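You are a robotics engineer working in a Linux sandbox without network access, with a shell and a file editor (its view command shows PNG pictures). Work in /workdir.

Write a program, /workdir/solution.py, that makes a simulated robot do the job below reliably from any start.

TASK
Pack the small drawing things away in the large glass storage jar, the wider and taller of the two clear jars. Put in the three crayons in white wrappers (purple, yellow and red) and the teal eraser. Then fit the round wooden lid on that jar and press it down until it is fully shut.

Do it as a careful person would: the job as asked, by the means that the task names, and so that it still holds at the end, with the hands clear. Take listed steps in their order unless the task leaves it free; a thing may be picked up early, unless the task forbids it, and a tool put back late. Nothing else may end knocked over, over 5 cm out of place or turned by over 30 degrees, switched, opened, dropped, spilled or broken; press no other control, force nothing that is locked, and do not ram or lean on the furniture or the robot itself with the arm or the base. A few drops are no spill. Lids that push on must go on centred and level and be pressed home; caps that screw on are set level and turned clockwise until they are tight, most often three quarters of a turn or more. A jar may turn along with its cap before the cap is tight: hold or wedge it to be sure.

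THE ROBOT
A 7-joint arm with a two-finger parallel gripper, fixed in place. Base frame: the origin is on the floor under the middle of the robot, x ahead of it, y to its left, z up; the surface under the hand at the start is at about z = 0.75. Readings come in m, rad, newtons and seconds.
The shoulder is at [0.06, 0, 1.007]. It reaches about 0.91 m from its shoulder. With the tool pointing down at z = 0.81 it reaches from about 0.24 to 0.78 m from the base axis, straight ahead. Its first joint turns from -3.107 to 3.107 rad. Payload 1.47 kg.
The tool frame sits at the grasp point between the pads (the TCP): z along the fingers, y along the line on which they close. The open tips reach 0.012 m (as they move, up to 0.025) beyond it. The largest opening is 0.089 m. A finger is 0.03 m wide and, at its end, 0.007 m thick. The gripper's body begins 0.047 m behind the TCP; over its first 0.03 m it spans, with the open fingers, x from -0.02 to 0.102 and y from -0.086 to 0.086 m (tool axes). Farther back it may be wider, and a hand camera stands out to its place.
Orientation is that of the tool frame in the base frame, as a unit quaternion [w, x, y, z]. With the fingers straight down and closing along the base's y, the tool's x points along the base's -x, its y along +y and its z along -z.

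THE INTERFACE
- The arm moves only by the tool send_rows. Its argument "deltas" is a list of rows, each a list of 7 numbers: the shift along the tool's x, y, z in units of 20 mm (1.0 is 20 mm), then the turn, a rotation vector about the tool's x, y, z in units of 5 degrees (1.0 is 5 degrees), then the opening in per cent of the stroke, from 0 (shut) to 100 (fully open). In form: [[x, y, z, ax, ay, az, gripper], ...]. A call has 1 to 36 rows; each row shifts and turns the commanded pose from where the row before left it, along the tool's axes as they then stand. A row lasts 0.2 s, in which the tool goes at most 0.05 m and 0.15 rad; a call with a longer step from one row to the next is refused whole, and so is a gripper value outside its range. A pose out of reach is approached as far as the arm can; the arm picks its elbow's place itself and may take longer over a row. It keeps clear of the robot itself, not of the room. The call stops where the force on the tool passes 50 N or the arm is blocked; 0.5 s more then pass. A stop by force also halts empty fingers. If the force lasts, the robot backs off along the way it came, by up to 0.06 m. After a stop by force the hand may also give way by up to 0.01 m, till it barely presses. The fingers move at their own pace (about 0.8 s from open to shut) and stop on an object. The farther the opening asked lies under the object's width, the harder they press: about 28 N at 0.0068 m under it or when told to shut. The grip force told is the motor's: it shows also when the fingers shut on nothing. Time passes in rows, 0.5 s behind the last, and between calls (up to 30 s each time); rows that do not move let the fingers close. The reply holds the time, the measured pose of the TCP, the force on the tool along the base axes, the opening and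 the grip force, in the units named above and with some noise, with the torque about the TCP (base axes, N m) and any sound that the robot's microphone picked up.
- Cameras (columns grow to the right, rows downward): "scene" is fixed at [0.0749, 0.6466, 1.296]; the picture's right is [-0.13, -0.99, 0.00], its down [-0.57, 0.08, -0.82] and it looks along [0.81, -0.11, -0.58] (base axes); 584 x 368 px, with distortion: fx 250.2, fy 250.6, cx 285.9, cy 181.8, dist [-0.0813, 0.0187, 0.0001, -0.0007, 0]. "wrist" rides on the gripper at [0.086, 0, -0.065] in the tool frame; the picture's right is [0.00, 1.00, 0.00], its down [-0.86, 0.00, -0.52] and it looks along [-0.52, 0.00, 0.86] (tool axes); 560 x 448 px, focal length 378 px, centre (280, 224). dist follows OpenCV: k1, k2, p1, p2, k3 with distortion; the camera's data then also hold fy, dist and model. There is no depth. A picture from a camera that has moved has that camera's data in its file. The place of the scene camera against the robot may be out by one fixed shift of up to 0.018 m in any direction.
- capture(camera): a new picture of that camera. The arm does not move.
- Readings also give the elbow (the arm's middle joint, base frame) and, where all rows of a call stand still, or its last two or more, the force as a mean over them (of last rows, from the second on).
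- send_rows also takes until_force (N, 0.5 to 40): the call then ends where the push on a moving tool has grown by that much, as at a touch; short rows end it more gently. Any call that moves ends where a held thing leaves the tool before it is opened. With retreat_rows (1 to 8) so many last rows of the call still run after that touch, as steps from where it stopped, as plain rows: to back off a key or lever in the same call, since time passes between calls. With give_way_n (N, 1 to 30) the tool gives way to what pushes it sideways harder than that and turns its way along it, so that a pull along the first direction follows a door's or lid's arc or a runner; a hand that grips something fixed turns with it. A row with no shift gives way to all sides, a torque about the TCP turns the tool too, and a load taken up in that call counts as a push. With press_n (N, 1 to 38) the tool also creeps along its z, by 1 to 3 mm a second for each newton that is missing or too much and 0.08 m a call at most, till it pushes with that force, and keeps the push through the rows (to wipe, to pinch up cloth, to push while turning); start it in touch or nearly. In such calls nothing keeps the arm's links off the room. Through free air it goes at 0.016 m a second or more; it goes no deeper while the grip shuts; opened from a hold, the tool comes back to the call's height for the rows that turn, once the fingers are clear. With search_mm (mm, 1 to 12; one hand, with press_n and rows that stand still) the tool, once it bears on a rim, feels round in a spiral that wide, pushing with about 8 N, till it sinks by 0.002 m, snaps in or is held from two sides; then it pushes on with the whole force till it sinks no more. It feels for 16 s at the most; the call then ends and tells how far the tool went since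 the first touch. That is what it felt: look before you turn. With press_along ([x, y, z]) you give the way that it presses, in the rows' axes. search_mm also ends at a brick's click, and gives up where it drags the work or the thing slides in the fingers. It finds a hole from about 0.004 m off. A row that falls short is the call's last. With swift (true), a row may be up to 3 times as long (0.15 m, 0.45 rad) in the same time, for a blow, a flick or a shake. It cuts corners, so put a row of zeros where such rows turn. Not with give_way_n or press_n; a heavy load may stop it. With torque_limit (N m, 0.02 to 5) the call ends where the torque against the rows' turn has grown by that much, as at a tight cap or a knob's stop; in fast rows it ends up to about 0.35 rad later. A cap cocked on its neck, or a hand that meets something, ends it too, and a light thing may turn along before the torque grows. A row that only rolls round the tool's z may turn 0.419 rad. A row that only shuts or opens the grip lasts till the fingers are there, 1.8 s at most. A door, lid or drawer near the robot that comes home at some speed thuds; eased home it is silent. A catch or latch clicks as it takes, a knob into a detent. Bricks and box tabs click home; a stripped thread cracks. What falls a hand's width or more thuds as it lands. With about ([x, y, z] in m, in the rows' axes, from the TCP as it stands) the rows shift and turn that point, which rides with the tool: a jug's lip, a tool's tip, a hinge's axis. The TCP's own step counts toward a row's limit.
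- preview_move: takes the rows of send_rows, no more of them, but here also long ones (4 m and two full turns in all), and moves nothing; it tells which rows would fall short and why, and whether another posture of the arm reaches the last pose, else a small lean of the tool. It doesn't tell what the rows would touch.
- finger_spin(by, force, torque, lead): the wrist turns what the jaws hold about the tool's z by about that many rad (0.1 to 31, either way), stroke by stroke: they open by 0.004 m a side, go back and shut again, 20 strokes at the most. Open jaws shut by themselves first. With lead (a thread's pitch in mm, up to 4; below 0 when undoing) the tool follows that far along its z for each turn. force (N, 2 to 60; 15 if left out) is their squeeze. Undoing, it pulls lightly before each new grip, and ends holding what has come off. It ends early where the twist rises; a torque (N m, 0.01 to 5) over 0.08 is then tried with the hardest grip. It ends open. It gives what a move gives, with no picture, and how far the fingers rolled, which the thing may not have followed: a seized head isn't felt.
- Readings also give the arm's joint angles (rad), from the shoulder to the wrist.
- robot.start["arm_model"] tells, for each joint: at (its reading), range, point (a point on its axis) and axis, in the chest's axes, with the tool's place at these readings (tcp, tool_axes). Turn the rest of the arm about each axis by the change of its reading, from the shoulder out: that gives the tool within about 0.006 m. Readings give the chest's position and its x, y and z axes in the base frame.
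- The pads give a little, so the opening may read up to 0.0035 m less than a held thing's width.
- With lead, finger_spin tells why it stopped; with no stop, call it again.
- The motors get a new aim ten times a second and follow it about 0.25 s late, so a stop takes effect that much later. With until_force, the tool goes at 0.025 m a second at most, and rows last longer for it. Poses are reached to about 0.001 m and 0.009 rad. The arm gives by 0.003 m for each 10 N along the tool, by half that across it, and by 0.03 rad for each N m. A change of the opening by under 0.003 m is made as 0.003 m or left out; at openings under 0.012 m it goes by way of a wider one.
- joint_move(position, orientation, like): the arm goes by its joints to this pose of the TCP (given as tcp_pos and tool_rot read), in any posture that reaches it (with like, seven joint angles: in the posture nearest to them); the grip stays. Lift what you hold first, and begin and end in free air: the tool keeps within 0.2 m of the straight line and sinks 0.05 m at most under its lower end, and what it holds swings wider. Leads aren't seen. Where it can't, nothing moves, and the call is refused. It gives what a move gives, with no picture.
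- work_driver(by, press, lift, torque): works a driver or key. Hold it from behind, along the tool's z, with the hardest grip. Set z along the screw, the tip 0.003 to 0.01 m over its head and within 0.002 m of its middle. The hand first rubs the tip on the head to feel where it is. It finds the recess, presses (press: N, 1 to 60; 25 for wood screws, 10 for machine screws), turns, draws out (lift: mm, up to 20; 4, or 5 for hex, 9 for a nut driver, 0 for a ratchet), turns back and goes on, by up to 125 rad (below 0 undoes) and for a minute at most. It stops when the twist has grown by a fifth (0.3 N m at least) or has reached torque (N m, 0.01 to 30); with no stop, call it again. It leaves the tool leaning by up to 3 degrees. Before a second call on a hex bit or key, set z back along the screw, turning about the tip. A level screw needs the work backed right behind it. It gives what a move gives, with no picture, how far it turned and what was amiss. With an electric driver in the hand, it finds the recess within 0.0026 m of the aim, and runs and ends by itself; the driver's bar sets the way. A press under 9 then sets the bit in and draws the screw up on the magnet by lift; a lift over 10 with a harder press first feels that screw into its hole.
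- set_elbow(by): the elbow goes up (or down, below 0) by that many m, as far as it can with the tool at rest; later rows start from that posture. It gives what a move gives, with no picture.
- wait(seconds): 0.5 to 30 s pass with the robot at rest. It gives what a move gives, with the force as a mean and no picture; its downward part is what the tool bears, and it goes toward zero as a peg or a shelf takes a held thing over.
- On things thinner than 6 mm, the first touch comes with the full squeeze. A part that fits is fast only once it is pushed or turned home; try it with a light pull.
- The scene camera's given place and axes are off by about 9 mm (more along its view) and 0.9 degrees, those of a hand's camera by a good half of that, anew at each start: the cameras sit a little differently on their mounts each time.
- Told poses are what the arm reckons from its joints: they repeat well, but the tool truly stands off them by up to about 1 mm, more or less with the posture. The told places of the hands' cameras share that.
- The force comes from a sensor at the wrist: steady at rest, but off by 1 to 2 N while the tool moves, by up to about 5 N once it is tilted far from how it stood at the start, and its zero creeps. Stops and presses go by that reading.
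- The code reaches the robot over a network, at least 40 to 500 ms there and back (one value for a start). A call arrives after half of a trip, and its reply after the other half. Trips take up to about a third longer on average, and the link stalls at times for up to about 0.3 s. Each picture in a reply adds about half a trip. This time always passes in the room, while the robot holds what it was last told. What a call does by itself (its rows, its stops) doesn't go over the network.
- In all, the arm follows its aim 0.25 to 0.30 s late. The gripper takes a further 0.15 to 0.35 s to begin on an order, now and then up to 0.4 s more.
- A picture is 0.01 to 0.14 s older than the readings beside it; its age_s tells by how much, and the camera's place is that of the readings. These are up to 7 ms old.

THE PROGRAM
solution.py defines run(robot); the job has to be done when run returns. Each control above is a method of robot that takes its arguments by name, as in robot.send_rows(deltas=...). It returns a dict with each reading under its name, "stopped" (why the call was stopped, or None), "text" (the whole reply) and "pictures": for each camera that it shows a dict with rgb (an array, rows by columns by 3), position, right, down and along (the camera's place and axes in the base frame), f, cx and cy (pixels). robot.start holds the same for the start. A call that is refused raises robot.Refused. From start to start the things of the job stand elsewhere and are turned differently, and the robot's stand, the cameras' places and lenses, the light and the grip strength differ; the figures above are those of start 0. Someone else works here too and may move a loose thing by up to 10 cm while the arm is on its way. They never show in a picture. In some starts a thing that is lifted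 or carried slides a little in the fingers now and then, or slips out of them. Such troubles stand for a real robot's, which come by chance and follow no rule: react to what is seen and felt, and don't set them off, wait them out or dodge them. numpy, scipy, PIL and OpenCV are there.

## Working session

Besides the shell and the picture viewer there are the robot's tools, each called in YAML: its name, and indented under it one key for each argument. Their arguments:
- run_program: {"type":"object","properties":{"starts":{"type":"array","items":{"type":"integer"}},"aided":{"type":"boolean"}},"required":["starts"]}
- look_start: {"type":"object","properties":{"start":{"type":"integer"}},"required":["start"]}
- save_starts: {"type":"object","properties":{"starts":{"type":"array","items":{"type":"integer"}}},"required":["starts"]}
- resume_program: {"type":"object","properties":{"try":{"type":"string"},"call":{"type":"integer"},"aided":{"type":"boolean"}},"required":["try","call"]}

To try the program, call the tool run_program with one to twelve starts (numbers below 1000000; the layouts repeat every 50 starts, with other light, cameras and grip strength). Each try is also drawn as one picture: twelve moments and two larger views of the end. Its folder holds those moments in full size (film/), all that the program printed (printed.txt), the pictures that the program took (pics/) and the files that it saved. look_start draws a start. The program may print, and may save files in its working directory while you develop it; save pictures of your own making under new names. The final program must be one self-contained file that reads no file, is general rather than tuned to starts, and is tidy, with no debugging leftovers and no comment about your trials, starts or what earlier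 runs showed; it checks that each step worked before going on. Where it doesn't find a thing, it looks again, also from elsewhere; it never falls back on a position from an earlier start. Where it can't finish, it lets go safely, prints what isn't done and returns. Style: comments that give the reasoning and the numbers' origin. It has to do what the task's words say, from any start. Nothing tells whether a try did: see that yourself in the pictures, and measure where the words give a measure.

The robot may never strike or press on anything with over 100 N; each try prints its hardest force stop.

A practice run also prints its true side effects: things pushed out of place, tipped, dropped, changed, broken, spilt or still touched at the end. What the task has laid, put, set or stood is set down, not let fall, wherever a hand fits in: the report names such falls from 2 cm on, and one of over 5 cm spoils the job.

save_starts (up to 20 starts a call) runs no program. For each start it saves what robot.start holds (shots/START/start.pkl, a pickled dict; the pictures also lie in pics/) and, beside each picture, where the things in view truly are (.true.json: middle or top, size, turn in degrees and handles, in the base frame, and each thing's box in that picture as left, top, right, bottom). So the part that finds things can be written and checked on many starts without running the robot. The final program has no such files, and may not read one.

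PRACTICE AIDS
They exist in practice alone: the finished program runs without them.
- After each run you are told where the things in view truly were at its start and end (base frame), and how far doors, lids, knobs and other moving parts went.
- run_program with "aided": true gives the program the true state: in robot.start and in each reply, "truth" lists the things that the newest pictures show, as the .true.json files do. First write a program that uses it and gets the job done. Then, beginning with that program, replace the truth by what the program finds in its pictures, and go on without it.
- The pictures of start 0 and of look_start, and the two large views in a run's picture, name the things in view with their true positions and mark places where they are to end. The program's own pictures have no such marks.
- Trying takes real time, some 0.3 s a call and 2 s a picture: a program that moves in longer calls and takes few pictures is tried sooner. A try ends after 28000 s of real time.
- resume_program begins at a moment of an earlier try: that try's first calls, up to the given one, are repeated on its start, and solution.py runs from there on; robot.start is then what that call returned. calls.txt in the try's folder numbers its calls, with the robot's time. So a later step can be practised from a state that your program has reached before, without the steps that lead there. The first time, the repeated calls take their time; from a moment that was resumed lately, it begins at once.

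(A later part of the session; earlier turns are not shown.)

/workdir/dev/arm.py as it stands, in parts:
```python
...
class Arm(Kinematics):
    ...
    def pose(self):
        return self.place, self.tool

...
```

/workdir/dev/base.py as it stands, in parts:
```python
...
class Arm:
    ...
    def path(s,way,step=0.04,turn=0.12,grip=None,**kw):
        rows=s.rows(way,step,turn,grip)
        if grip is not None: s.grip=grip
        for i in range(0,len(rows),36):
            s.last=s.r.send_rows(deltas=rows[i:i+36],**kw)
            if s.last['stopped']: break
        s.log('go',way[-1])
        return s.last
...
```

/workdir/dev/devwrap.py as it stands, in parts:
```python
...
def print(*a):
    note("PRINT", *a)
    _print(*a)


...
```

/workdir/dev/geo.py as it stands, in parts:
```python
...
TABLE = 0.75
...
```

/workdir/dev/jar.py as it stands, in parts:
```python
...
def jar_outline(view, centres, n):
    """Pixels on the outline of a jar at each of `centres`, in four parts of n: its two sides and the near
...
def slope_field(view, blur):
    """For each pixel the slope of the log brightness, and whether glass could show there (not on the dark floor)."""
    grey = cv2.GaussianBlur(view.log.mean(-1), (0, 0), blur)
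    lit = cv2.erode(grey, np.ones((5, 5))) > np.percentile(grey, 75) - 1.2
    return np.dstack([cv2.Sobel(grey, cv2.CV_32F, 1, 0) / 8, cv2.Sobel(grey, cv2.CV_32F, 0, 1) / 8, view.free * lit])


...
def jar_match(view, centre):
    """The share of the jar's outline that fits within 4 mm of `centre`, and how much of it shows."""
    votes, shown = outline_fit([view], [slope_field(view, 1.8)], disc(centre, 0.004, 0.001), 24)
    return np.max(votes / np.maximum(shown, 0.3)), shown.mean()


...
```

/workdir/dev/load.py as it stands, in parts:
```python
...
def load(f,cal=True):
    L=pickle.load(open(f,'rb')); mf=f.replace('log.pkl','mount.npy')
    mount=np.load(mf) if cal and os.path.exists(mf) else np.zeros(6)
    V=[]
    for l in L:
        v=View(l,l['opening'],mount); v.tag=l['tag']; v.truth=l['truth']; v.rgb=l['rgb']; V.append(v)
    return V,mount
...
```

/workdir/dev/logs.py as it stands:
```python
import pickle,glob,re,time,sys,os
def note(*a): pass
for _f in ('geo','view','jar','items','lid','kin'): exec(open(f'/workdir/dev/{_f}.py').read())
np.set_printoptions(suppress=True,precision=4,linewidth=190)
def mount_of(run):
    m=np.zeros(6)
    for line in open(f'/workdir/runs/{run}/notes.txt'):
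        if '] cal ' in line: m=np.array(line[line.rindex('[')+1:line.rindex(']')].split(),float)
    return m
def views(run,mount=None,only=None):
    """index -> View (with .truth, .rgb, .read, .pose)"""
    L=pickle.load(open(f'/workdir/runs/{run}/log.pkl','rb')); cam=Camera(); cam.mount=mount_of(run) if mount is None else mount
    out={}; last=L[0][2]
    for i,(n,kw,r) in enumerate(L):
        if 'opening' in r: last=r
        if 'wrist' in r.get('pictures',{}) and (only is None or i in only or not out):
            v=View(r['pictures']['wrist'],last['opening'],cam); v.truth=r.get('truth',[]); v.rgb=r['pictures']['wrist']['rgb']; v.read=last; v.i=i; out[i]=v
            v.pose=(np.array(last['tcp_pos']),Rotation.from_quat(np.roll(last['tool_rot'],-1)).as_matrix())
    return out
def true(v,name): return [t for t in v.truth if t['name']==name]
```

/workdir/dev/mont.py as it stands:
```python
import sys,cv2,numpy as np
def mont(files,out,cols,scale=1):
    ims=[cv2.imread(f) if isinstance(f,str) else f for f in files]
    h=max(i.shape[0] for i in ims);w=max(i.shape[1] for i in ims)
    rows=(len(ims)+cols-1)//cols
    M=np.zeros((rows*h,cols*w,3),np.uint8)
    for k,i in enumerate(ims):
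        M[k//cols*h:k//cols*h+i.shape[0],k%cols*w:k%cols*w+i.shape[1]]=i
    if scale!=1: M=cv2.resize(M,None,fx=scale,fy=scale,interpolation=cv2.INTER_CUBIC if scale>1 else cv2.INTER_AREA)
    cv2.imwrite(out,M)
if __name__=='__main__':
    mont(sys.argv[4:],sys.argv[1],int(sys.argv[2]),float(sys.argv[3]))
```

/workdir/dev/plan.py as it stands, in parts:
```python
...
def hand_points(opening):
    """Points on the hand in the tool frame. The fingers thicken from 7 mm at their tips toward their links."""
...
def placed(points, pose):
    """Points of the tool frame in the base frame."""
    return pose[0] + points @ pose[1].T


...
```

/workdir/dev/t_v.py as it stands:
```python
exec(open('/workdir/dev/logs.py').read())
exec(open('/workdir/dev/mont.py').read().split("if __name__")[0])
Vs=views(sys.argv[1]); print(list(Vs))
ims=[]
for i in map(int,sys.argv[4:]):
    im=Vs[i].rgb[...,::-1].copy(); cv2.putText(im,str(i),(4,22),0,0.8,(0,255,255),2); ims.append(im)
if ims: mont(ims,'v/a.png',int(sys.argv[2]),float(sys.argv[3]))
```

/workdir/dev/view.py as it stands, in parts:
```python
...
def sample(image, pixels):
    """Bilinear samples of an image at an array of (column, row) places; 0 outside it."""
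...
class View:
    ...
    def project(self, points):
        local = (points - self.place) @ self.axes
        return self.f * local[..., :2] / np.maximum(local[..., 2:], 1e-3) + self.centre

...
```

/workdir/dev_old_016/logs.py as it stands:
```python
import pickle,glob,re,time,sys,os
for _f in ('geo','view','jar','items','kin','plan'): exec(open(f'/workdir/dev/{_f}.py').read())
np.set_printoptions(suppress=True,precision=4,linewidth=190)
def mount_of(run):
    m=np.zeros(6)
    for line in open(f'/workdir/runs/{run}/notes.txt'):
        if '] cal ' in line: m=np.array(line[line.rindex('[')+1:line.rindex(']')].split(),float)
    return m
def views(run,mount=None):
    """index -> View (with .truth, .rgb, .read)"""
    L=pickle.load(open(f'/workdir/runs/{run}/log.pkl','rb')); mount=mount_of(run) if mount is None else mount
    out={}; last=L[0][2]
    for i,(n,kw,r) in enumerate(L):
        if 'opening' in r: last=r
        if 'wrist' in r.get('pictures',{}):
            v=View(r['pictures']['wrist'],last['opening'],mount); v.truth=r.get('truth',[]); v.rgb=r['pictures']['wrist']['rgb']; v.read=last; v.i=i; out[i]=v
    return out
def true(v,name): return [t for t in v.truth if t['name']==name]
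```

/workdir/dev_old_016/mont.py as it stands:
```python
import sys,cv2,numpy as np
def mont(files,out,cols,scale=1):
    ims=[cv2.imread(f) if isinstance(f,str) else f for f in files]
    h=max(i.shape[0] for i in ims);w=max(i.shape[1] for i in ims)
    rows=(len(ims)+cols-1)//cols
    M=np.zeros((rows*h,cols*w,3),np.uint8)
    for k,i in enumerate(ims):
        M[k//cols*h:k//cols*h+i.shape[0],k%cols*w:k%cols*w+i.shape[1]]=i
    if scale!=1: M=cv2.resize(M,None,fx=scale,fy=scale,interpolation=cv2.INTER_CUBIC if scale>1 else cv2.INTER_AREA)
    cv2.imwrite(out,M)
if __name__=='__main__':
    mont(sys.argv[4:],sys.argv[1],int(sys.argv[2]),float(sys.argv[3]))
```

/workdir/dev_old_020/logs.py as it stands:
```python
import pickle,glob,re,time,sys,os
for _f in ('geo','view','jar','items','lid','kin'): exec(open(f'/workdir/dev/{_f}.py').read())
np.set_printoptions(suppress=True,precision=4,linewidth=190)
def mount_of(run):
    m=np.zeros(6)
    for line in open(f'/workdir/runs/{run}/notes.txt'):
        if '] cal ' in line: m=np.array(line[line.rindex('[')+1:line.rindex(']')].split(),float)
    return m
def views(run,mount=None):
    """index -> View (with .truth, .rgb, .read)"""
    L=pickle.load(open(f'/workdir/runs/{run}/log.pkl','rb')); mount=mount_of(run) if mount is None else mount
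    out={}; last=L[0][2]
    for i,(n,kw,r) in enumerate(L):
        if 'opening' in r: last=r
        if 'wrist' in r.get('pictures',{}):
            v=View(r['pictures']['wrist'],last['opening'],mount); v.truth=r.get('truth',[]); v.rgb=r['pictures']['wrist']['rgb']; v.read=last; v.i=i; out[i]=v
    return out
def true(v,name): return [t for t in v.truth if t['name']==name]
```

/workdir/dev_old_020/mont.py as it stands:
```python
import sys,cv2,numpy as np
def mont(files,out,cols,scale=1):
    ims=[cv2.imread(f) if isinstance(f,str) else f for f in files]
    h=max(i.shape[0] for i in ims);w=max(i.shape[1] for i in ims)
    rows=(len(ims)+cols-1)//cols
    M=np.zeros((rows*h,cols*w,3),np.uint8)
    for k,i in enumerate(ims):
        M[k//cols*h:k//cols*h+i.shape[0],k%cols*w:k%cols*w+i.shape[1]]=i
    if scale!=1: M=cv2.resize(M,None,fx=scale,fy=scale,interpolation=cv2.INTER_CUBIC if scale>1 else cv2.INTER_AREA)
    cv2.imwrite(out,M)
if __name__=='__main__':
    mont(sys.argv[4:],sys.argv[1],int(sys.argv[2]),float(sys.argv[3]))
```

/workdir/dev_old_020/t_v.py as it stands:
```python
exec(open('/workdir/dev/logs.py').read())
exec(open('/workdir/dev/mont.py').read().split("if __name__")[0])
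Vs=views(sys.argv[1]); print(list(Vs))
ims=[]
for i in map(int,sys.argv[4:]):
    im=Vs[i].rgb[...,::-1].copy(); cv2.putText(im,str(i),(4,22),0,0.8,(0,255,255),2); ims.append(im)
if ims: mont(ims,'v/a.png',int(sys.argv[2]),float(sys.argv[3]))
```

View /workdir/runs/023_start3/film.png

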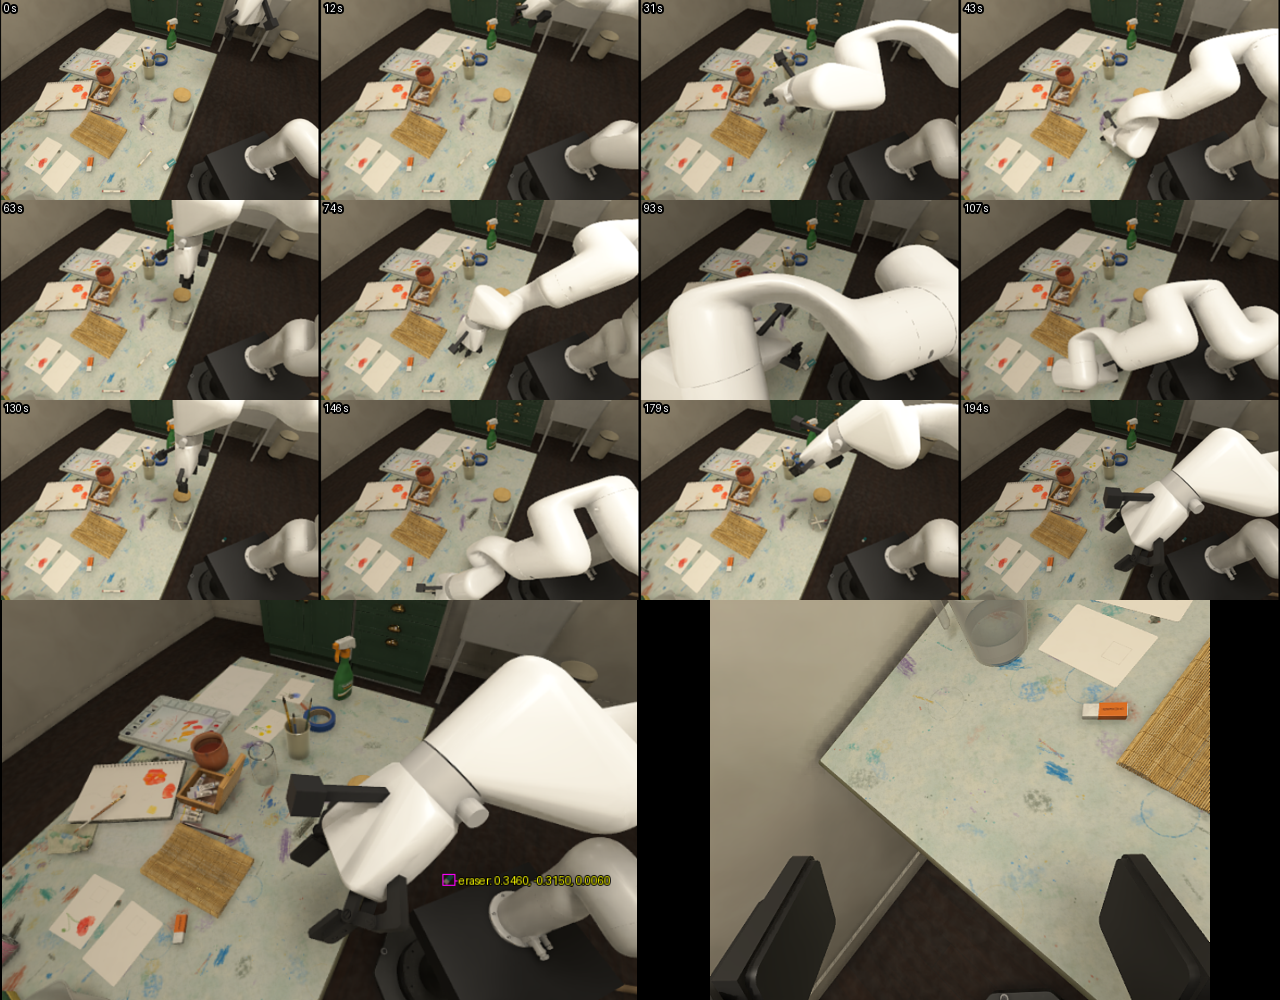

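```bash
cd /workdir; python3 - <<'E'
import sys; sys.path.insert(0,'/workdir/dev')
from logs import *
from PIL import Image
exec(open('/workdir/dev/plan.py').read())
V=views("023_start3",only=(58,62))
L=pickle.load(open("runs/023_start3/log.pkl","rb"))
r=L[64][2]; pose=(np.array(r['tcp_pos']),Rotation.from_quat(np.roll(r['tool_rot'],-1)).as_matrix())
ims=[]
for i in (58,62):
    v=V[i]; im=cv2.resize(v.rgb,None,fx=2,fy=2)
    for op,c in ((0.0456,(255,0,0)),(0.008,(0,0,255))):
        p=placed(hand_points(op),pose); p=p[p[:,2]<TABLE+0.015]
        print(op,p[:,2].min())
        for u in v.project(p): cv2.circle(im,tuple((2*u+0.5).astype(int)),2,c,-1)
    ims.append(im[100:700,300:900])
    print([t for t in v.truth if t['name'] in('eraser','crayon')])
Image.fromarray(np.hstack(ims)).save('v/a.png')
E
```

```text
0.0456 0.7534089146619939
0.008 0.7509649822760588
[{'name': 'crayon', 'centre': [0.355, 0.277, 0.759], 'size': [0.092, 0.008, 0.008], 'yaw': -125.0, 'tilt': 126, 'foot_top_z': [0.753, 0.764]}, {'name': 'crayon', 'centre': [0.192, 0.425, 0.754], 'size': [0.092, 0.008, 0.008], 'yaw': 123.0, 'tilt': 160, 'foot_top_z': [0.749, 0.759]}, {'name': 'crayon', 'centre': [0.154, 0.648, 0.754], 'size': [0.092, 0.008, 0.008], 'yaw': -108.0, 'tilt': 0, 'foot_top_z': [0.75, 0.758]}, {'name': 'eraser', 'centre': [0.179, 0.397, 0.756], 'size': [0.062, 0.022, 0.012], 'yaw': 105.0, 'tilt': 0, 'foot_top_z': [0.75, 0.762]}]
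0.0456 0.7534089146619939
0.008 0.7509649822760588
[{'name': 'crayon', 'centre': [0.355, 0.277, 0.759], 'size': [0.092, 0.008, 0.008], 'yaw': -125.0, 'tilt': 126, 'foot_top_z': [0.753, 0.764]}, {'name': 'crayon', 'centre': [0.192, 0.425, 0.754], 'size': [0.092, 0.008, 0.008], 'yaw': 123.0, 'tilt': 160, 'foot_top_z': [0.749, 0.759]}, {'name': 'crayon', 'centre': [0.154, 0.648, 0.754], 'size': [0.092, 0.008, 0.008], 'yaw': -108.0, 'tilt': 0, 'foot_top_z': [0.75, 0.758]}, {'name': 'eraser', 'centre': [0.179, 0.397, 0.756], 'size': [0.062, 0.022, 0.012], 'yaw': 105.0, 'tilt': 0, 'foot_top_z': [0.75, 0.762]}, {'name': 'eraser', 'centre': [0.29, 0.728, 0.756], 'size': [0.062, 0.022, 0.012], 'yaw': 165.0, 'tilt': 0, 'foot_top_z': [0.75, 0.762]}]
```

View /workdir/v/a.png

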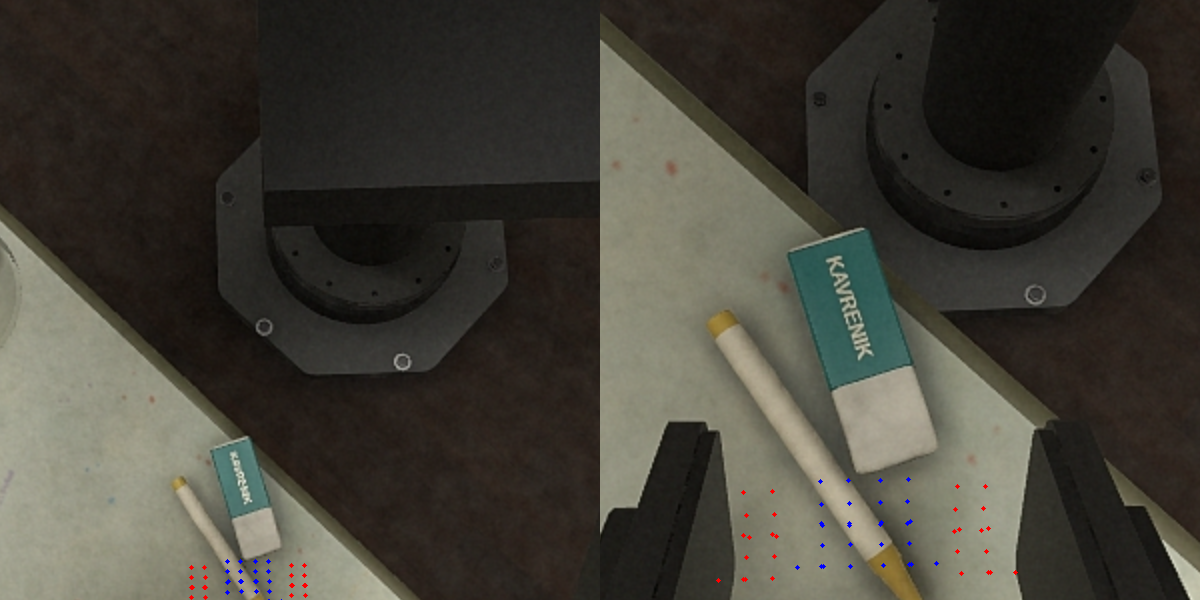

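```bash
cd /workdir; sed -n '/grasp teal/,/sight lid/p' runs/023_start19/notes.txt | cut -c1-200; python3 - <<'E'
import sys; sys.path.insert(0,'/workdir/dev')
from logs import *
from PIL import Image
exec(open('/workdir/dev/plan.py').read())
V=views("023_start19")
L=pickle.load(open("runs/023_start19/log.pkl","rb"))
for i in range(100,166):
    n,kw,r=L[i]
    if n=='send_rows' and r['tcp_pos'][2]<0.8: print(i,r.get('tcp_pos'),r.get('opening'),r.get('wrist_force'),[ (t['centre'],t['yaw'],t['tilt']) for t in r.get('truth',[]) if t['name'] in('eraser','bamboo brush roll')])
ims=[]
idx=[i for i in V if 100<i<166 and V[i].pose[0][2]<0.87 and V[i].pose[0][1]>0.5]; print(idx)
for i in idx[:4]:
    j=next(j for j in range(i,i+6) if L[j][1].get('until_force'))
    r=L[j][2]; pose=(np.array(r['tcp_pos']),Rotation.from_quat(np.roll(r['tool_rot'],-1)).as_matrix())
    v=V[i]; im=v.rgb.copy()
    for op,c in ((r['opening'],(255,0,0)),(0.022,(0,0,255))):
        p=placed(hand_points(op),pose); p=p[p[:,2]<TABLE+0.015]
        for u in v.project(p): cv2.circle(im,tuple((u+0.5).astype(int)),1,c,-1)
    ims.append(im)
Image.fromarray(np.vstack([np.hstack(ims[:2]),np.hstack(ims[2:4])])).save('v/a.png')
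E
```

```text
[100] grasp teal [ 3.1416  0.     -0.72    0.      0.25  ] [ 0.9723  0.5275  0.1019  1.2472  0.6477  1.061  -1.277 ]
[104] jar watch [-0.026 -0.106  0.   ] 0.0000 0.0000
[104] sight teal [0.3012 0.678  2.0673] 0.785 0.0220
[108] jar watch [-0.026 -0.106  0.   ] 0.0000 0.0000
[108] sight teal [0.302  0.677  2.0817] 0.944 0.0220
[110]    stopped: stopped in row 14: the force on the tool changed by as much as was asked; the commanded po
[111] down [-0.0004 -0.0009  0.0097] [-0.5, -1.2, 0.2]
[112]    stopped: stopped in row 3: the held thing left the tool; the commanded pose is now the measured one
[112] grip 0.0000 22.400 [-0.2, -1.0, 1.6]
[113] PRINT teal eraser: the fingers missed it; trying again
[114] plan plan_grasp 1.100
[114] grasp teal [ 3.1416  0.     -0.6     0.      0.25  ] [ 1.0199  0.5826  0.0715  1.1166  0.5068  1.1493 -1.1501]
[118] jar watch [-0.026 -0.106  0.   ] 0.0000 0.0000
[118] sight teal [0.3206 0.6915 2.2115] 0.927 0.0220
[118] plan plan_grasp 2.814
[118] grasp teal [ 3.1416  0.     -0.72    0.15    0.25  ] [ 0.9544  0.5906  0.1174  1.1621  0.6291  1.0479 -1.4556]
[121] jar watch [-0.026 -0.106  0.   ] 0.0000 0.0000
[121] sight teal [0.3205 0.6914 2.2242] 0.905 0.0220
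[125] jar watch [-0.026 -0.106  0.   ] 0.0000 0.0000
[125] sight teal [0.3208 0.6911 2.2242] 0.945 0.0220
[127]    stopped: stopped in row 15: the force on the tool changed by as much as was asked; the commanded po
[128] down [-0.001   0.0006  0.0046] [-0.7, -0.9, 0.0]
[129]    stopped: stopped in row 2: the held thing left the tool; the commanded pose is now the measured one
[129] grip 0.0000 22.800 [-0.4, -0.7, 0.6]
[130] PRINT teal eraser: the fingers missed it; trying again
[131] plan plan_grasp 3.730
[131] grasp teal [ 3.1416  0.     -0.6     0.      0.1   ] [ 0.9915  0.6093  0.0673  1.0573  0.5379  1.2707 -1.2907]
[135] jar watch [-0.026 -0.106  0.   ] 0.0000 0.0000
[135] sight teal [0.3457 0.713  2.2265] 0.970 0.0220
[135] plan plan_grasp 3.913
[135] grasp teal [ 3.1416  0.     -0.6     0.15    0.25  ] [ 0.9809  0.5959  0.0823  1.1066  0.5061  1.1192 -1.3823]
[138] jar watch [-0.026 -0.106  0.   ] 0.0000 0.0000
[138] sight teal [0.3451 0.7129 2.2686] 0.959 0.0220
[142] jar watch [-0.026 -0.106  0.   ] 0.0000 0.0000
[142] sight teal [0.3453 0.7148 2.2565] 0.975 0.0220
[144]    stopped: stopped in row 15: the force on the tool changed by as much as was asked; the commanded po
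[145] down [-0.0003  0.0001  0.0051] [-0.3, -0.7, 0.3]
[146]    stopped: stopped in row 1: the force on the tool passed its limit at 50 N (the readings are from af
[146] grip 0.0000 21.700 [-0.2, -1.7, 2.6]
[147] PRINT teal eraser: the fingers missed it; trying again
[148] plan plan_grasp 4.894
[148] grasp teal [ 3.1416  0.     -0.72    0.15    0.1   ] [ 0.9368  0.6058  0.116   1.1317  0.639   1.1013 -1.5008]
[152] jar watch [-0.026 -0.106  0.   ] 0.0000 0.0000
[152] sight teal [0.3579 0.7264 2.0696] 0.906 0.0220
[156] jar watch [-0.026 -0.106  0.   ] 0.0000 0.0000
[156] sight teal [0.3576 0.7242 2.1267] 0.978 0.0220
[158] down [ 0.0017 -0.0002  0.0021] [-0.2, -1.5, 3.1]
[159] grip 0.0228 28.100 [0.3, -1.1, 3.6]
[160] plan plan_drop 3.132
[164] jar match over 0.936 3.200
[165] lower [-0.0012  0.0001  0.0007]
[167] jar match inside 0.940 3.186
[170] gained 1628.0
[175] jar watch [ 0.0001 -0.0005  0.    ] 0.653 2.401
[175] sight lid [0.5381 0.2267 0.775 ] 1.000 (np.float64(0.10575762541940771), np.float64(45.329545416083675))
109 [0.3112, 0.659, 0.7884] 0.038 [-0.7, -0.4, 1.6] [([0.301, 0.677, 0.756], 119.0, 0), ([0.325, 0.764, 0.756], 165.0, 0)]
110 [0.3114, 0.6585, 0.7888] 0.038 [-0.5, -1.2, 0.2] [([0.301, 0.677, 0.756], 119.0, 0), ([0.325, 0.764, 0.756], 165.0, 0)]
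111 [0.3112, 0.6586, 0.7898] 0.0 [-0.2, -1.0, 1.6] [([0.306, 0.682, 0.756], 126.0, 0), ([0.325, 0.764, 0.756], 165.0, 0)]
112 [0.3112, 0.6585, 0.7899] 0.038 [-0.7, -0.9, 0.6] [([0.321, 0.69, 0.756], 127.0, 0), ([0.325, 0.764, 0.756], 165.0, 0)]
126 [0.33, 0.6732, 0.785] 0.038 [-0.7, -1.5, 1.3] [([0.321, 0.69, 0.756], 127.0, 0), ([0.325, 0.764, 0.756], 165.0, 0)]
127 [0.3287, 0.6731, 0.7861] 0.038 [-0.7, -0.9, 0.0] [([0.321, 0.69, 0.756], 127.0, 0), ([0.325, 0.764, 0.756], 165.0, 0)]
128 [0.3291, 0.6733, 0.7859] 0.0 [-0.4, -0.7, 0.6] [([0.334, 0.703, 0.756], 132.0, 0), ([0.325, 0.764, 0.756], 165.0, 0)]
129 [0.3289, 0.6734, 0.7859] 0.038 [-0.4, -1.0, 0.2] [([0.346, 0.713, 0.756], 129.0, 0), ([0.325, 0.764, 0.756], 165.0, 0)]
143 [0.3527, 0.6993, 0.7858] 0.0376 [-0.2, -0.7, 0.6] [([0.346, 0.713, 0.756], 129.0, 0), ([0.325, 0.764, 0.756], 165.0, 0)]
144 [0.3524, 0.6992, 0.7869] 0.0376 [-0.3, -0.7, 0.3] [([0.346, 0.713, 0.756], 129.0, 0), ([0.325, 0.764, 0.756], 165.0, 0)]
145 [0.353, 0.6998, 0.7895] 0.0 [-0.2, -1.7, 2.6] [([0.356, 0.722, 0.756], 123.0, 0), ([0.323, 0.77, 0.756], 173.0, 0)]
146 [0.3526, 0.7, 0.789] 0.038 [-0.9, -1.2, 0.1] [([0.358, 0.725, 0.756], 121.0, 0), ([0.322, 0.774, 0.756], 179.0, 0)]
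157 [0.3615, 0.7126, 0.7836] 0.0376 [-0.2, -1.5, 3.1] [([0.358, 0.725, 0.756], 121.0, 0), ([0.322, 0.774, 0.756], 179.0, 0)]
158 [0.3615, 0.713, 0.7833] 0.0228 [0.3, -1.1, 3.6] [([0.358, 0.727, 0.756], 120.0, 0), ([0.32, 0.776, 0.756], -178.0, 0)]
[107, 124, 141, 155]
```

View /workdir/v/a.png

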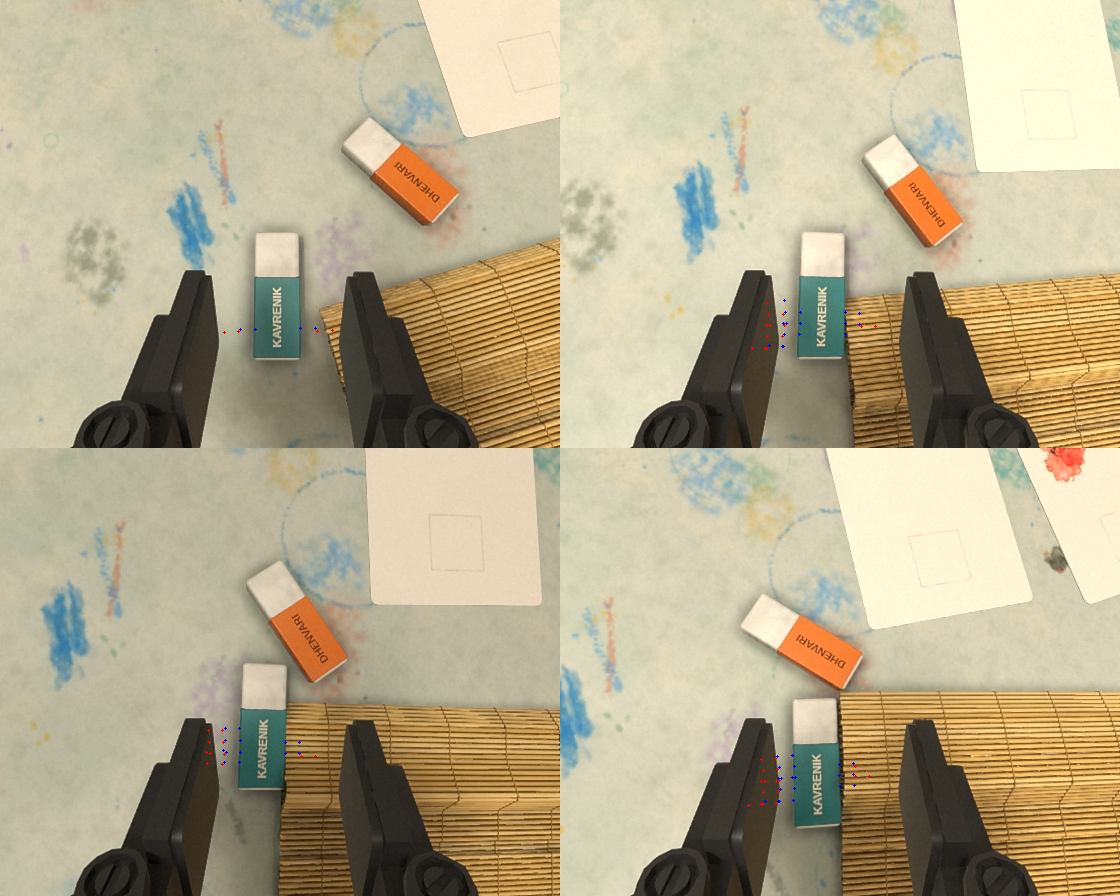

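```bash
cd /workdir; sed -n '/gained/,$p' runs/023_start1/notes.txt | head -34 | cut -c1-160; python3 dev/t_v.py 023_start1 3 0.7 12 15 69 72 75 78 82 85 109 112 131 134
```

```text
[53] gained 67.0
[54] plan plan_grasp 1.410
[54] grasp yellow [ 3.1416  0.     -0.45    0.      0.25  ] [ 0.8487  0.3406  0.0349  1.4397  0.3279  1.0394 -0.8473]
[58] jar watch [ 0.0012 -0.0006  0.    ] 0.694 1.046
[58] sight yellow [0.4299 0.5581 1.6057] 0.984 0.0080
[62] jar watch [0.0405 0.1032 0.    ] 0.155 0.262
[62] sight yellow [0.431  0.5585 1.6132] 0.850 0.0080
[64] down [-0.      0.0009 -0.0001] [0.4, -0.8, 0.5]
[65] grip 0.0080 27.700 [0.5, -1.0, 0.3]
[66] plan plan_drop 2.658
[70] jar match over 0.351 1.153
[86] jar [0.6117 0.2231 0.75  ] [0.5645 0.1807 0.75  ] 0.225 3.561
[113] jar [0.4291 0.318  0.75  ] [0.3817 0.2433 0.75  ] 0.767 1.950
[113] PRINT yellow crayon: the large jar is not to be seen; trying again
[135] jar [0.4295 0.3185 0.75  ] [0.4283 0.3197 0.75  ] 0.635 4.327
[144] enter yellow [(0.86, array([0.4301, 0.5576, 1.6282])), (1.0, array([0.4303, 0.5577, 1.6207]))]
[144] enter lid [0.6092 0.2258 0.775 ] 1.000
[144] plan plan_grasp 2.663
[144] grasp yellow [ 3.1416  0.3    -0.45    0.      0.25  ] [ 0.8104  0.4409  0.0363  1.2677  0.4015  1.2361 -1.1748]
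[147] jar watch [ 0.0009 -0.001   0.    ] 0.804 1.042
[147] sight yellow [0.43   0.5572 1.6207] 0.993 0.0080
[151] jar watch [0.0475 0.0851 0.    ] 0.117 0.271
[151] sight yellow [0.431  0.5582 1.6305] 0.860 0.0080
[153] down [ 0.0005 -0.001  -0.0001] [0.5, -1.2, 0.6]
[154] grip 0.0080 27.900 [0.9, -0.7, 1.4]
[155] plan plan_drop 2.658
[159] jar match over 0.191 1.157
[175] jar [0.5516 0.0751 0.75  ] [0.4968 0.0385 0.75  ] 0.966 1.194
[202] jar [0.4291 0.318  0.75  ] [0.3809 0.2439 0.75  ] 0.774 1.874
[202] PRINT yellow crayon: the large jar is not to be seen; trying again
[225] jar [0.4295 0.3185 0.75  ] [0.4283 0.3196 0.75  ] 0.626 4.342
[234] enter yellow [(0.91, array([0.4249, 0.5567, 1.9571])), (1.0, array([0.4246, 0.5573, 1.9473]))]
[234] enter lid [0.6093 0.2261 0.775 ] 1.000
[234] plan plan_grasp 2.234
[0, 3, 6, 9, 12, 15, 18, 22, 31, 34, 38, 46, 49, 52, 57, 61, 69, 73, 76, 79, 82, 85, 88, 91, 94, 97, 100, 103, 106, 109, 112, 122, 125, 128, 131, 134, 137, 140, 143, 146, 150, 158, 162, 165, 168, 171, 174, 177, 180, 183, 186, 189, 192, 195, 198, 201, 212, 215, 218, 221, 224, 227, 230, 233, 236, 240, 248, 251, 254, 259, 263, 271, 274, 277, 282, 286, 294, 297, 300, 305, 310, 319, 329, 332, 345, 350]Traceback (most recent call last):
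  File "/workdir/dev/t_v.py", line 6, in <module>
    im=Vs[i].rgb[...,::-1].copy(); cv2.putText(im,str(i),(4,22),0,0.8,(0,255,255),2); ims.append(im)
       ~~^^^
KeyError: 72
```

View /workdir/v/a.png

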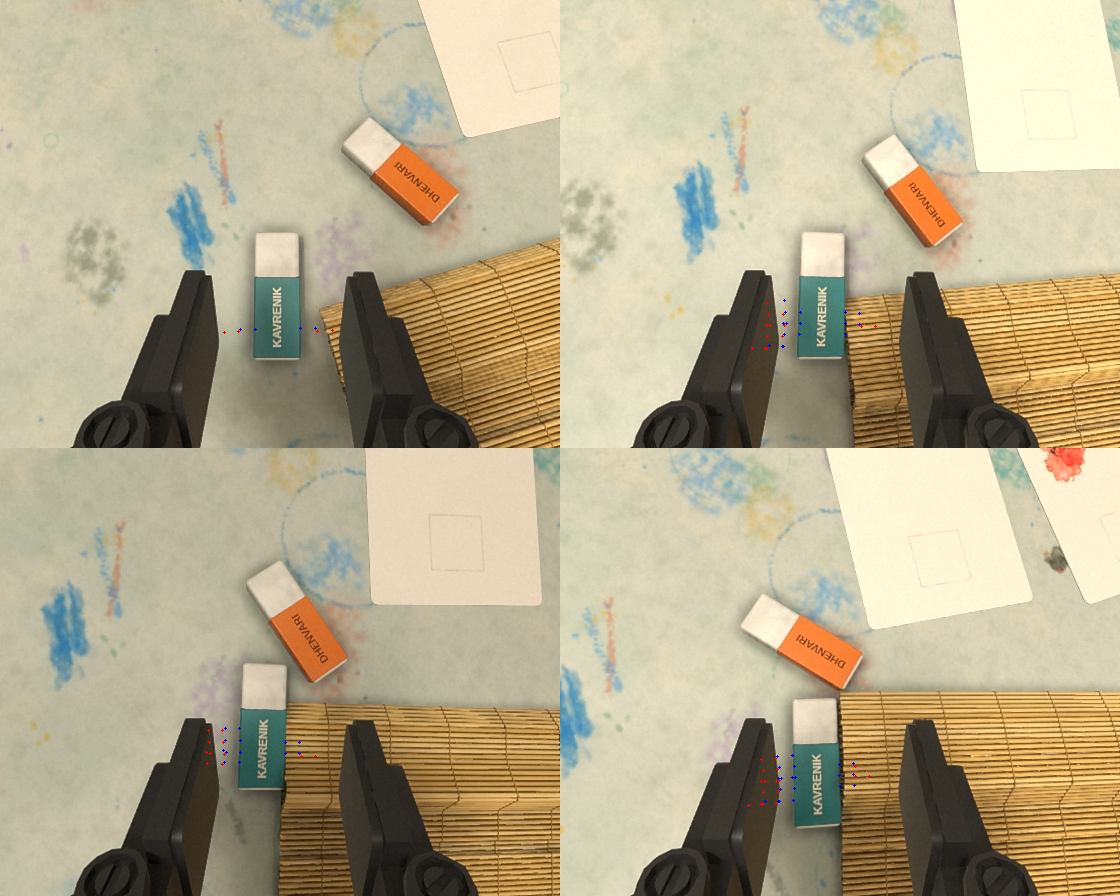

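```bash
cd /workdir; cat > dev/t_jv.py <<'E'
"""t_jv.py RUN cols scale idx...: pictures with the true jar's outline samples, coloured by agreement"""
import sys; sys.path.insert(0,'/workdir/dev')
from logs import *
run,cols,scale,idx=sys.argv[1],int(sys.argv[2]),float(sys.argv[3]),[int(a) for a in sys.argv[4:]]
V=views(run,only=idx); ims=[]
jar=[l for l in open(f'/workdir/runs/{run}/notes.txt') if '] jar [' in l][0]
jar=np.array(jar.split('] [')[1].split(']')[0].split(),float)
for i in idx:
    v=V[i]; im=v.rgb[...,::-1].copy()
    pix,nor=jar_outline(v,jar[None],12); val=sample(slope_field(v,1.8),pix)[0]
    ag=np.sum(val[:,:2]*nor[0],-1)**3/(np.sum(val[:,:2]**2,-1)+0.008**2)**1.5
    for p,n,a,w in zip(pix[0],nor[0],ag,val[:,2]):
        if np.abs(p).max()<2000: cv2.circle(im,tuple((p+6*n).round().astype(int)),2,(255,0,0) if w<0.5 else (0,255,0) if a>0.4 else (0,255,255) if a>-0.2 else (0,0,255),-1)
    cv2.putText(im,"%d %.2f %.1f"%(i,*jar_match(v,jar)),(4,22),0,0.8,(0,255,255),2); ims.append(cv2.resize(im,None,fx=scale,fy=scale,interpolation=cv2.INTER_AREA))
while len(ims)%cols: ims.append(0*ims[0])
cv2.imwrite('/workdir/v/a.png',np.vstack([np.hstack(ims[k:k+cols]) for k in range(0,len(ims),cols)]))
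E
python3 dev/t_jv.py 023_start1 3 0.8 12 15 46 69 82 85 109 112 248
```

```text
(no output)
```

View /workdir/v/a.png

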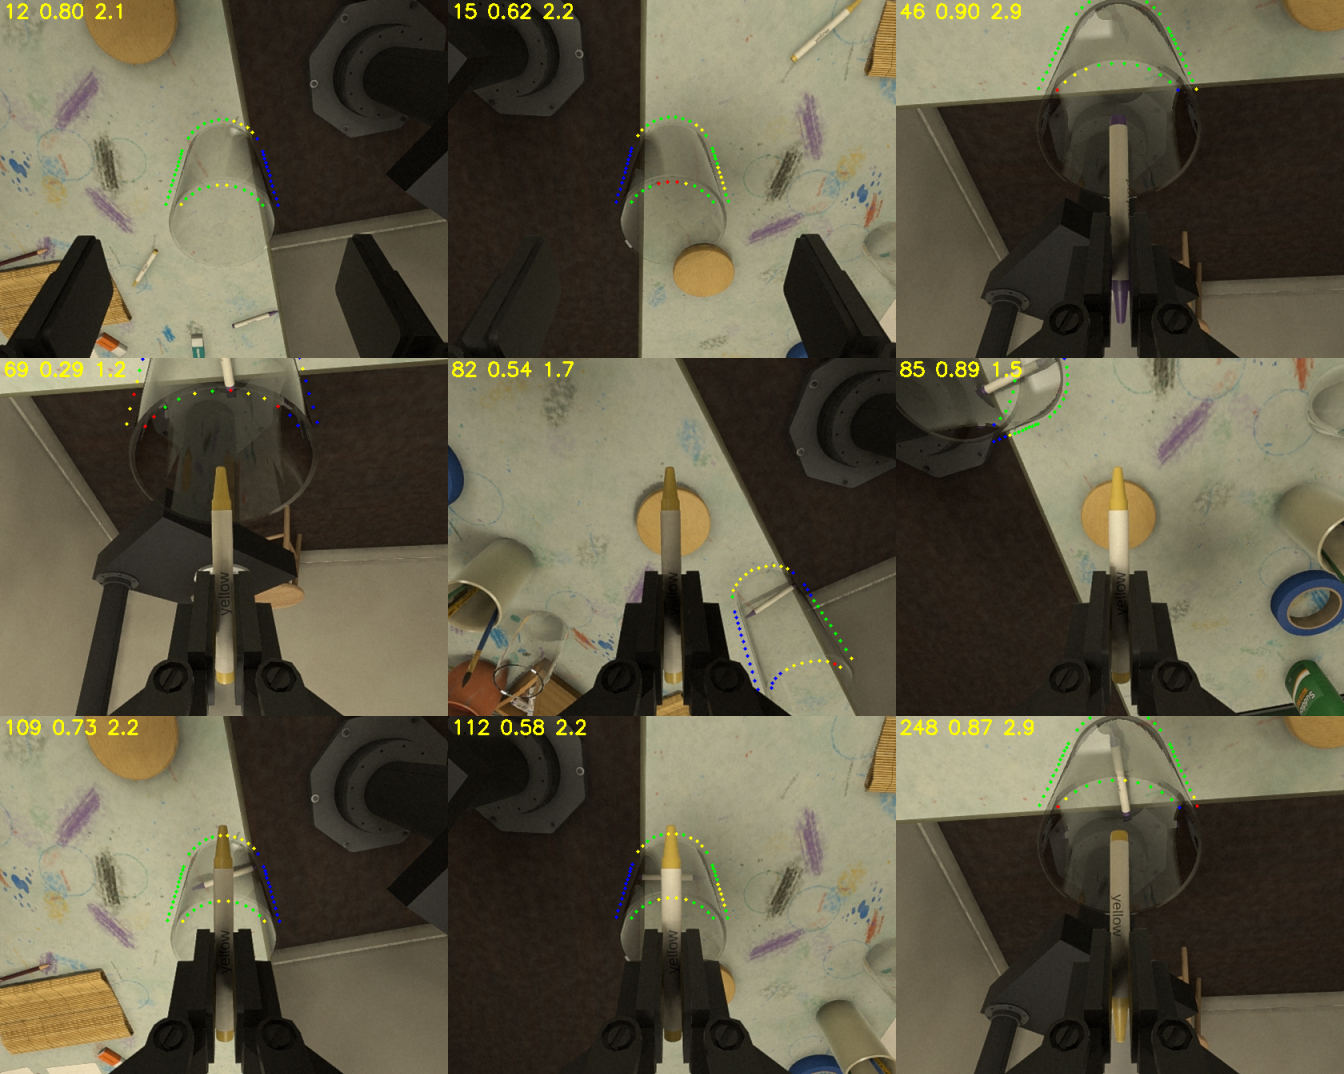

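```bash
cd /workdir; python3 dev/t_v.py 023_start2 1 1 0 | cut -c1-200; python3 dev/t_jv.py 023_start2 3 0.8 6 12 15 133 136 147 153 159 162
```

```text
[0, 3, 6, 9, 12, 15, 18, 22, 30, 33, 36, 41, 45, 53, 56, 59, 64, 68, 76, 79, 82, 87, 91, 99, 102, 105, 110, 115, 124, 133, 136, 147, 150, 153, 156, 159, 162, 165, 168, 171, 174, 177, 180, 183, 186, 18
```

View /workdir/v/a.png

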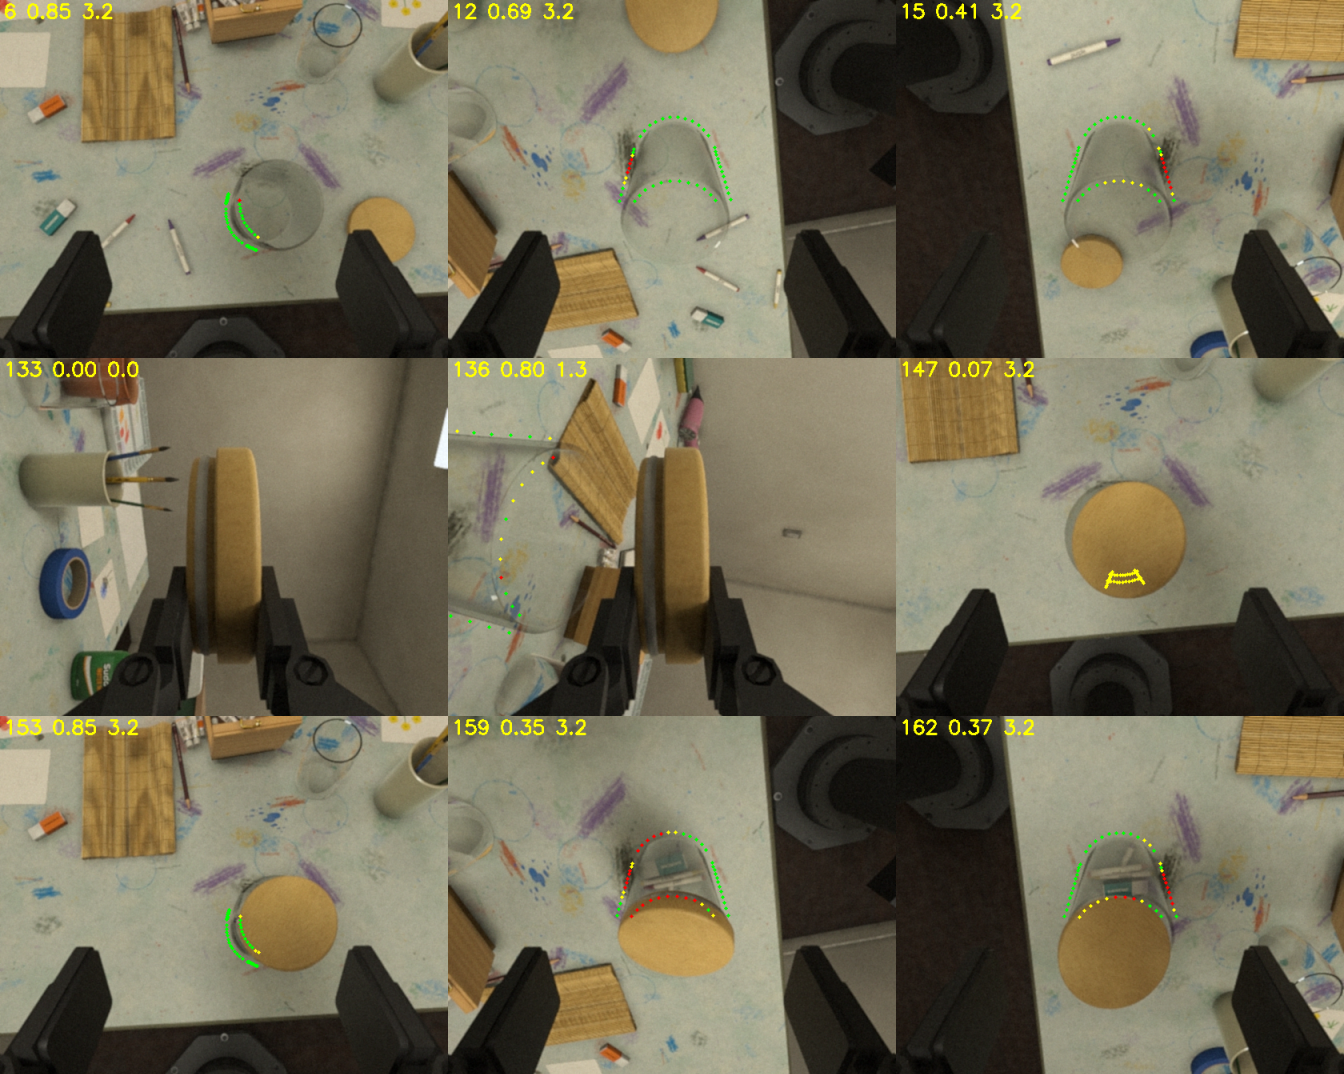

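```bash
cd /workdir; cat dev/jumps.py; python3 dev/jumps.py 2>&1 | tail -30; python3 -c "
import pickle
print(pickle.load(open('runs/023_start2/log.pkl','rb'))[0][2]['arm_model']['range'])"
```

```text
import pickle,sys,numpy as np
# things that changed place between two sightings although the hand was never near
for run in sys.argv[1:]:
    L=pickle.load(open(f'runs/{run}/log.pkl','rb')); last={}; near={}
    tcp=None
    for i,(n,kw,r) in enumerate(L):
        if 'tcp_pos' in r:
            tcp=np.array(r['tcp_pos']); t=r['clock']
        if n in('capture','start'):
            T=[t for t in r.get('truth',[]) if t['name'] in('crayon','eraser','lid','glass storage jar')]
            for name in ('crayon','eraser','lid','glass storage jar'):
                for th in [t for t in T if t['name']==name]:
                    c=np.array(th['centre']); old=last.setdefault(name,[])
                    if c[2]<0.77 and c[2]>0.74 or name.startswith('glass'):
                        d=[np.linalg.norm(c-o) for o in old]
                        if not d or min(d)>0.012:
                            if len(old)>=(3 if name=='crayon' else 1): print(run,i,'t%.0f'%t,name,c,'%.3f'%min(d),'tcp',tcp)
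                            old.append(c)
[[-3.05433, 3.05433], [-2.02458, 2.05949], [-3.05433, 3.05433], [-0.05236, 3.15905], [-3.05433, 3.05433], [-1.65806, 3.10669], [-3.05433, 3.05433]]
```

```bash
cd /workdir; cat > dev/jumps.py <<'E'
import pickle,sys,glob,numpy as np
# things on the table that jumped by over 3 cm between two calls
for f in sorted(glob.glob('/workdir/runs/*/log.pkl')):
    if len(sys.argv)>1 and not any(a in f for a in sys.argv[1:]): continue
    L=pickle.load(open(f,'rb')); known={}; out=[]; tcp=None; n_t=0
    for i,e in enumerate(L):
        r=e[-1]
        if not isinstance(r,dict): continue
        if 'tcp_pos' in r: tcp=np.array(r['tcp_pos'])
        T=[t for t in r.get('truth',[]) if t['name'] in('crayon','eraser','lid','glass storage jar')]
        n_t+=len(T)
        for t in T:
            c=np.array(t['centre']); old=known.setdefault(t['name'],[])
            if (0.74<c[2]<0.766 or t['name'].startswith('glass')):
                d=[np.linalg.norm(c-o) for o in old]
                if not d or min(d)>0.012:
                    gone=[o for o in old if 0.03<np.linalg.norm(c-o)<0.105 and not any(np.linalg.norm(np.array(u['centre'])-o)<0.012 for u in T)]
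                    injar=any(np.linalg.norm((c-j)[:2])<0.05 for j in known.get('glass storage jar',[])) and not t['name'].startswith('glass')
                    if gone and i>12 and not injar and t['name']!='lid': out.append("%d %s %.0fmm hand %.0fmm"%(i,t['name'],1000*np.linalg.norm(c-gone[0]),1000*np.linalg.norm(tcp-gone[0])))
                    old.append(c)
    print(f.split('/')[-2],len(L),n_t>0,out)
E
python3 dev/jumps.py
```

```text
Traceback (most recent call last):
  File "/workdir/dev/jumps.py", line 7, in <module>
    r=e[-1]
      ~^^^^
KeyError: -1
```

```bash
cd /workdir; python3 - <<'E'
import pickle
L=pickle.load(open('runs/013_start1/log.pkl','rb')); print(type(L[0]),list(L[0])[:20] if isinstance(L[0],dict) else '')
E
sed -i 's/r=e\[-1\]/r=e if isinstance(e,dict) else e[-1]/' dev/jumps.py; python3 dev/jumps.py
```

```text
<class 'dict'> ['position', 'right', 'down', 'along', 'f', 'cx', 'cy', 'age_s', 'rgb', 'tag', 'truth', 'opening', 'tcp', 'rot']
011_start23 9 True []
012_start0 13 True []
013_start1 12 True []
013_start10 12 True []
013_start11 13 True []
013_start12 13 True []
013_start13 13 True []
013_start2 13 True []
013_start3 12 True []
013_start4 13 True []
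013_start5 12 True []
013_start7 12 True []
013_start8 12 True []
013_start9 12 True []
014_start0 1 True []
015_start0 164 True []
016_start14 313 True []
016_start15 265 True []
016_start16 207 True ['46 crayon 59mm hand 63mm', '47 crayon 81mm hand 40mm']
016_start17 286 True ['66 crayon 61mm hand 86mm', '67 crayon 74mm hand 69mm']
016_start18 185 True ['24 crayon 78mm hand 62mm', '25 crayon 92mm hand 38mm']
016_start19 238 True []
016_start20 396 True ['226 eraser 71mm hand 60mm']
016_start21 381 True []
017_start6 178 True []
018_start6 262 True []
019_start6 70 True []
020_start20 30 True []
021_start0 171 True []
021_start15 191 True []
022_start15 14 True []
023_start1 364 True ['24 crayon 100mm hand 38mm']
023_start19 231 True ['24 crayon 93mm hand 37mm', '128 eraser 42mm hand 41mm', '129 eraser 58mm hand 41mm', '145 eraser 71mm hand 66mm', '158 eraser 101mm hand 76mm']
023_start2 955 True []
023_start20 173 True []
023_start3 126 True ['48 crayon 82mm hand 31mm']
023_start5 165 True []
```

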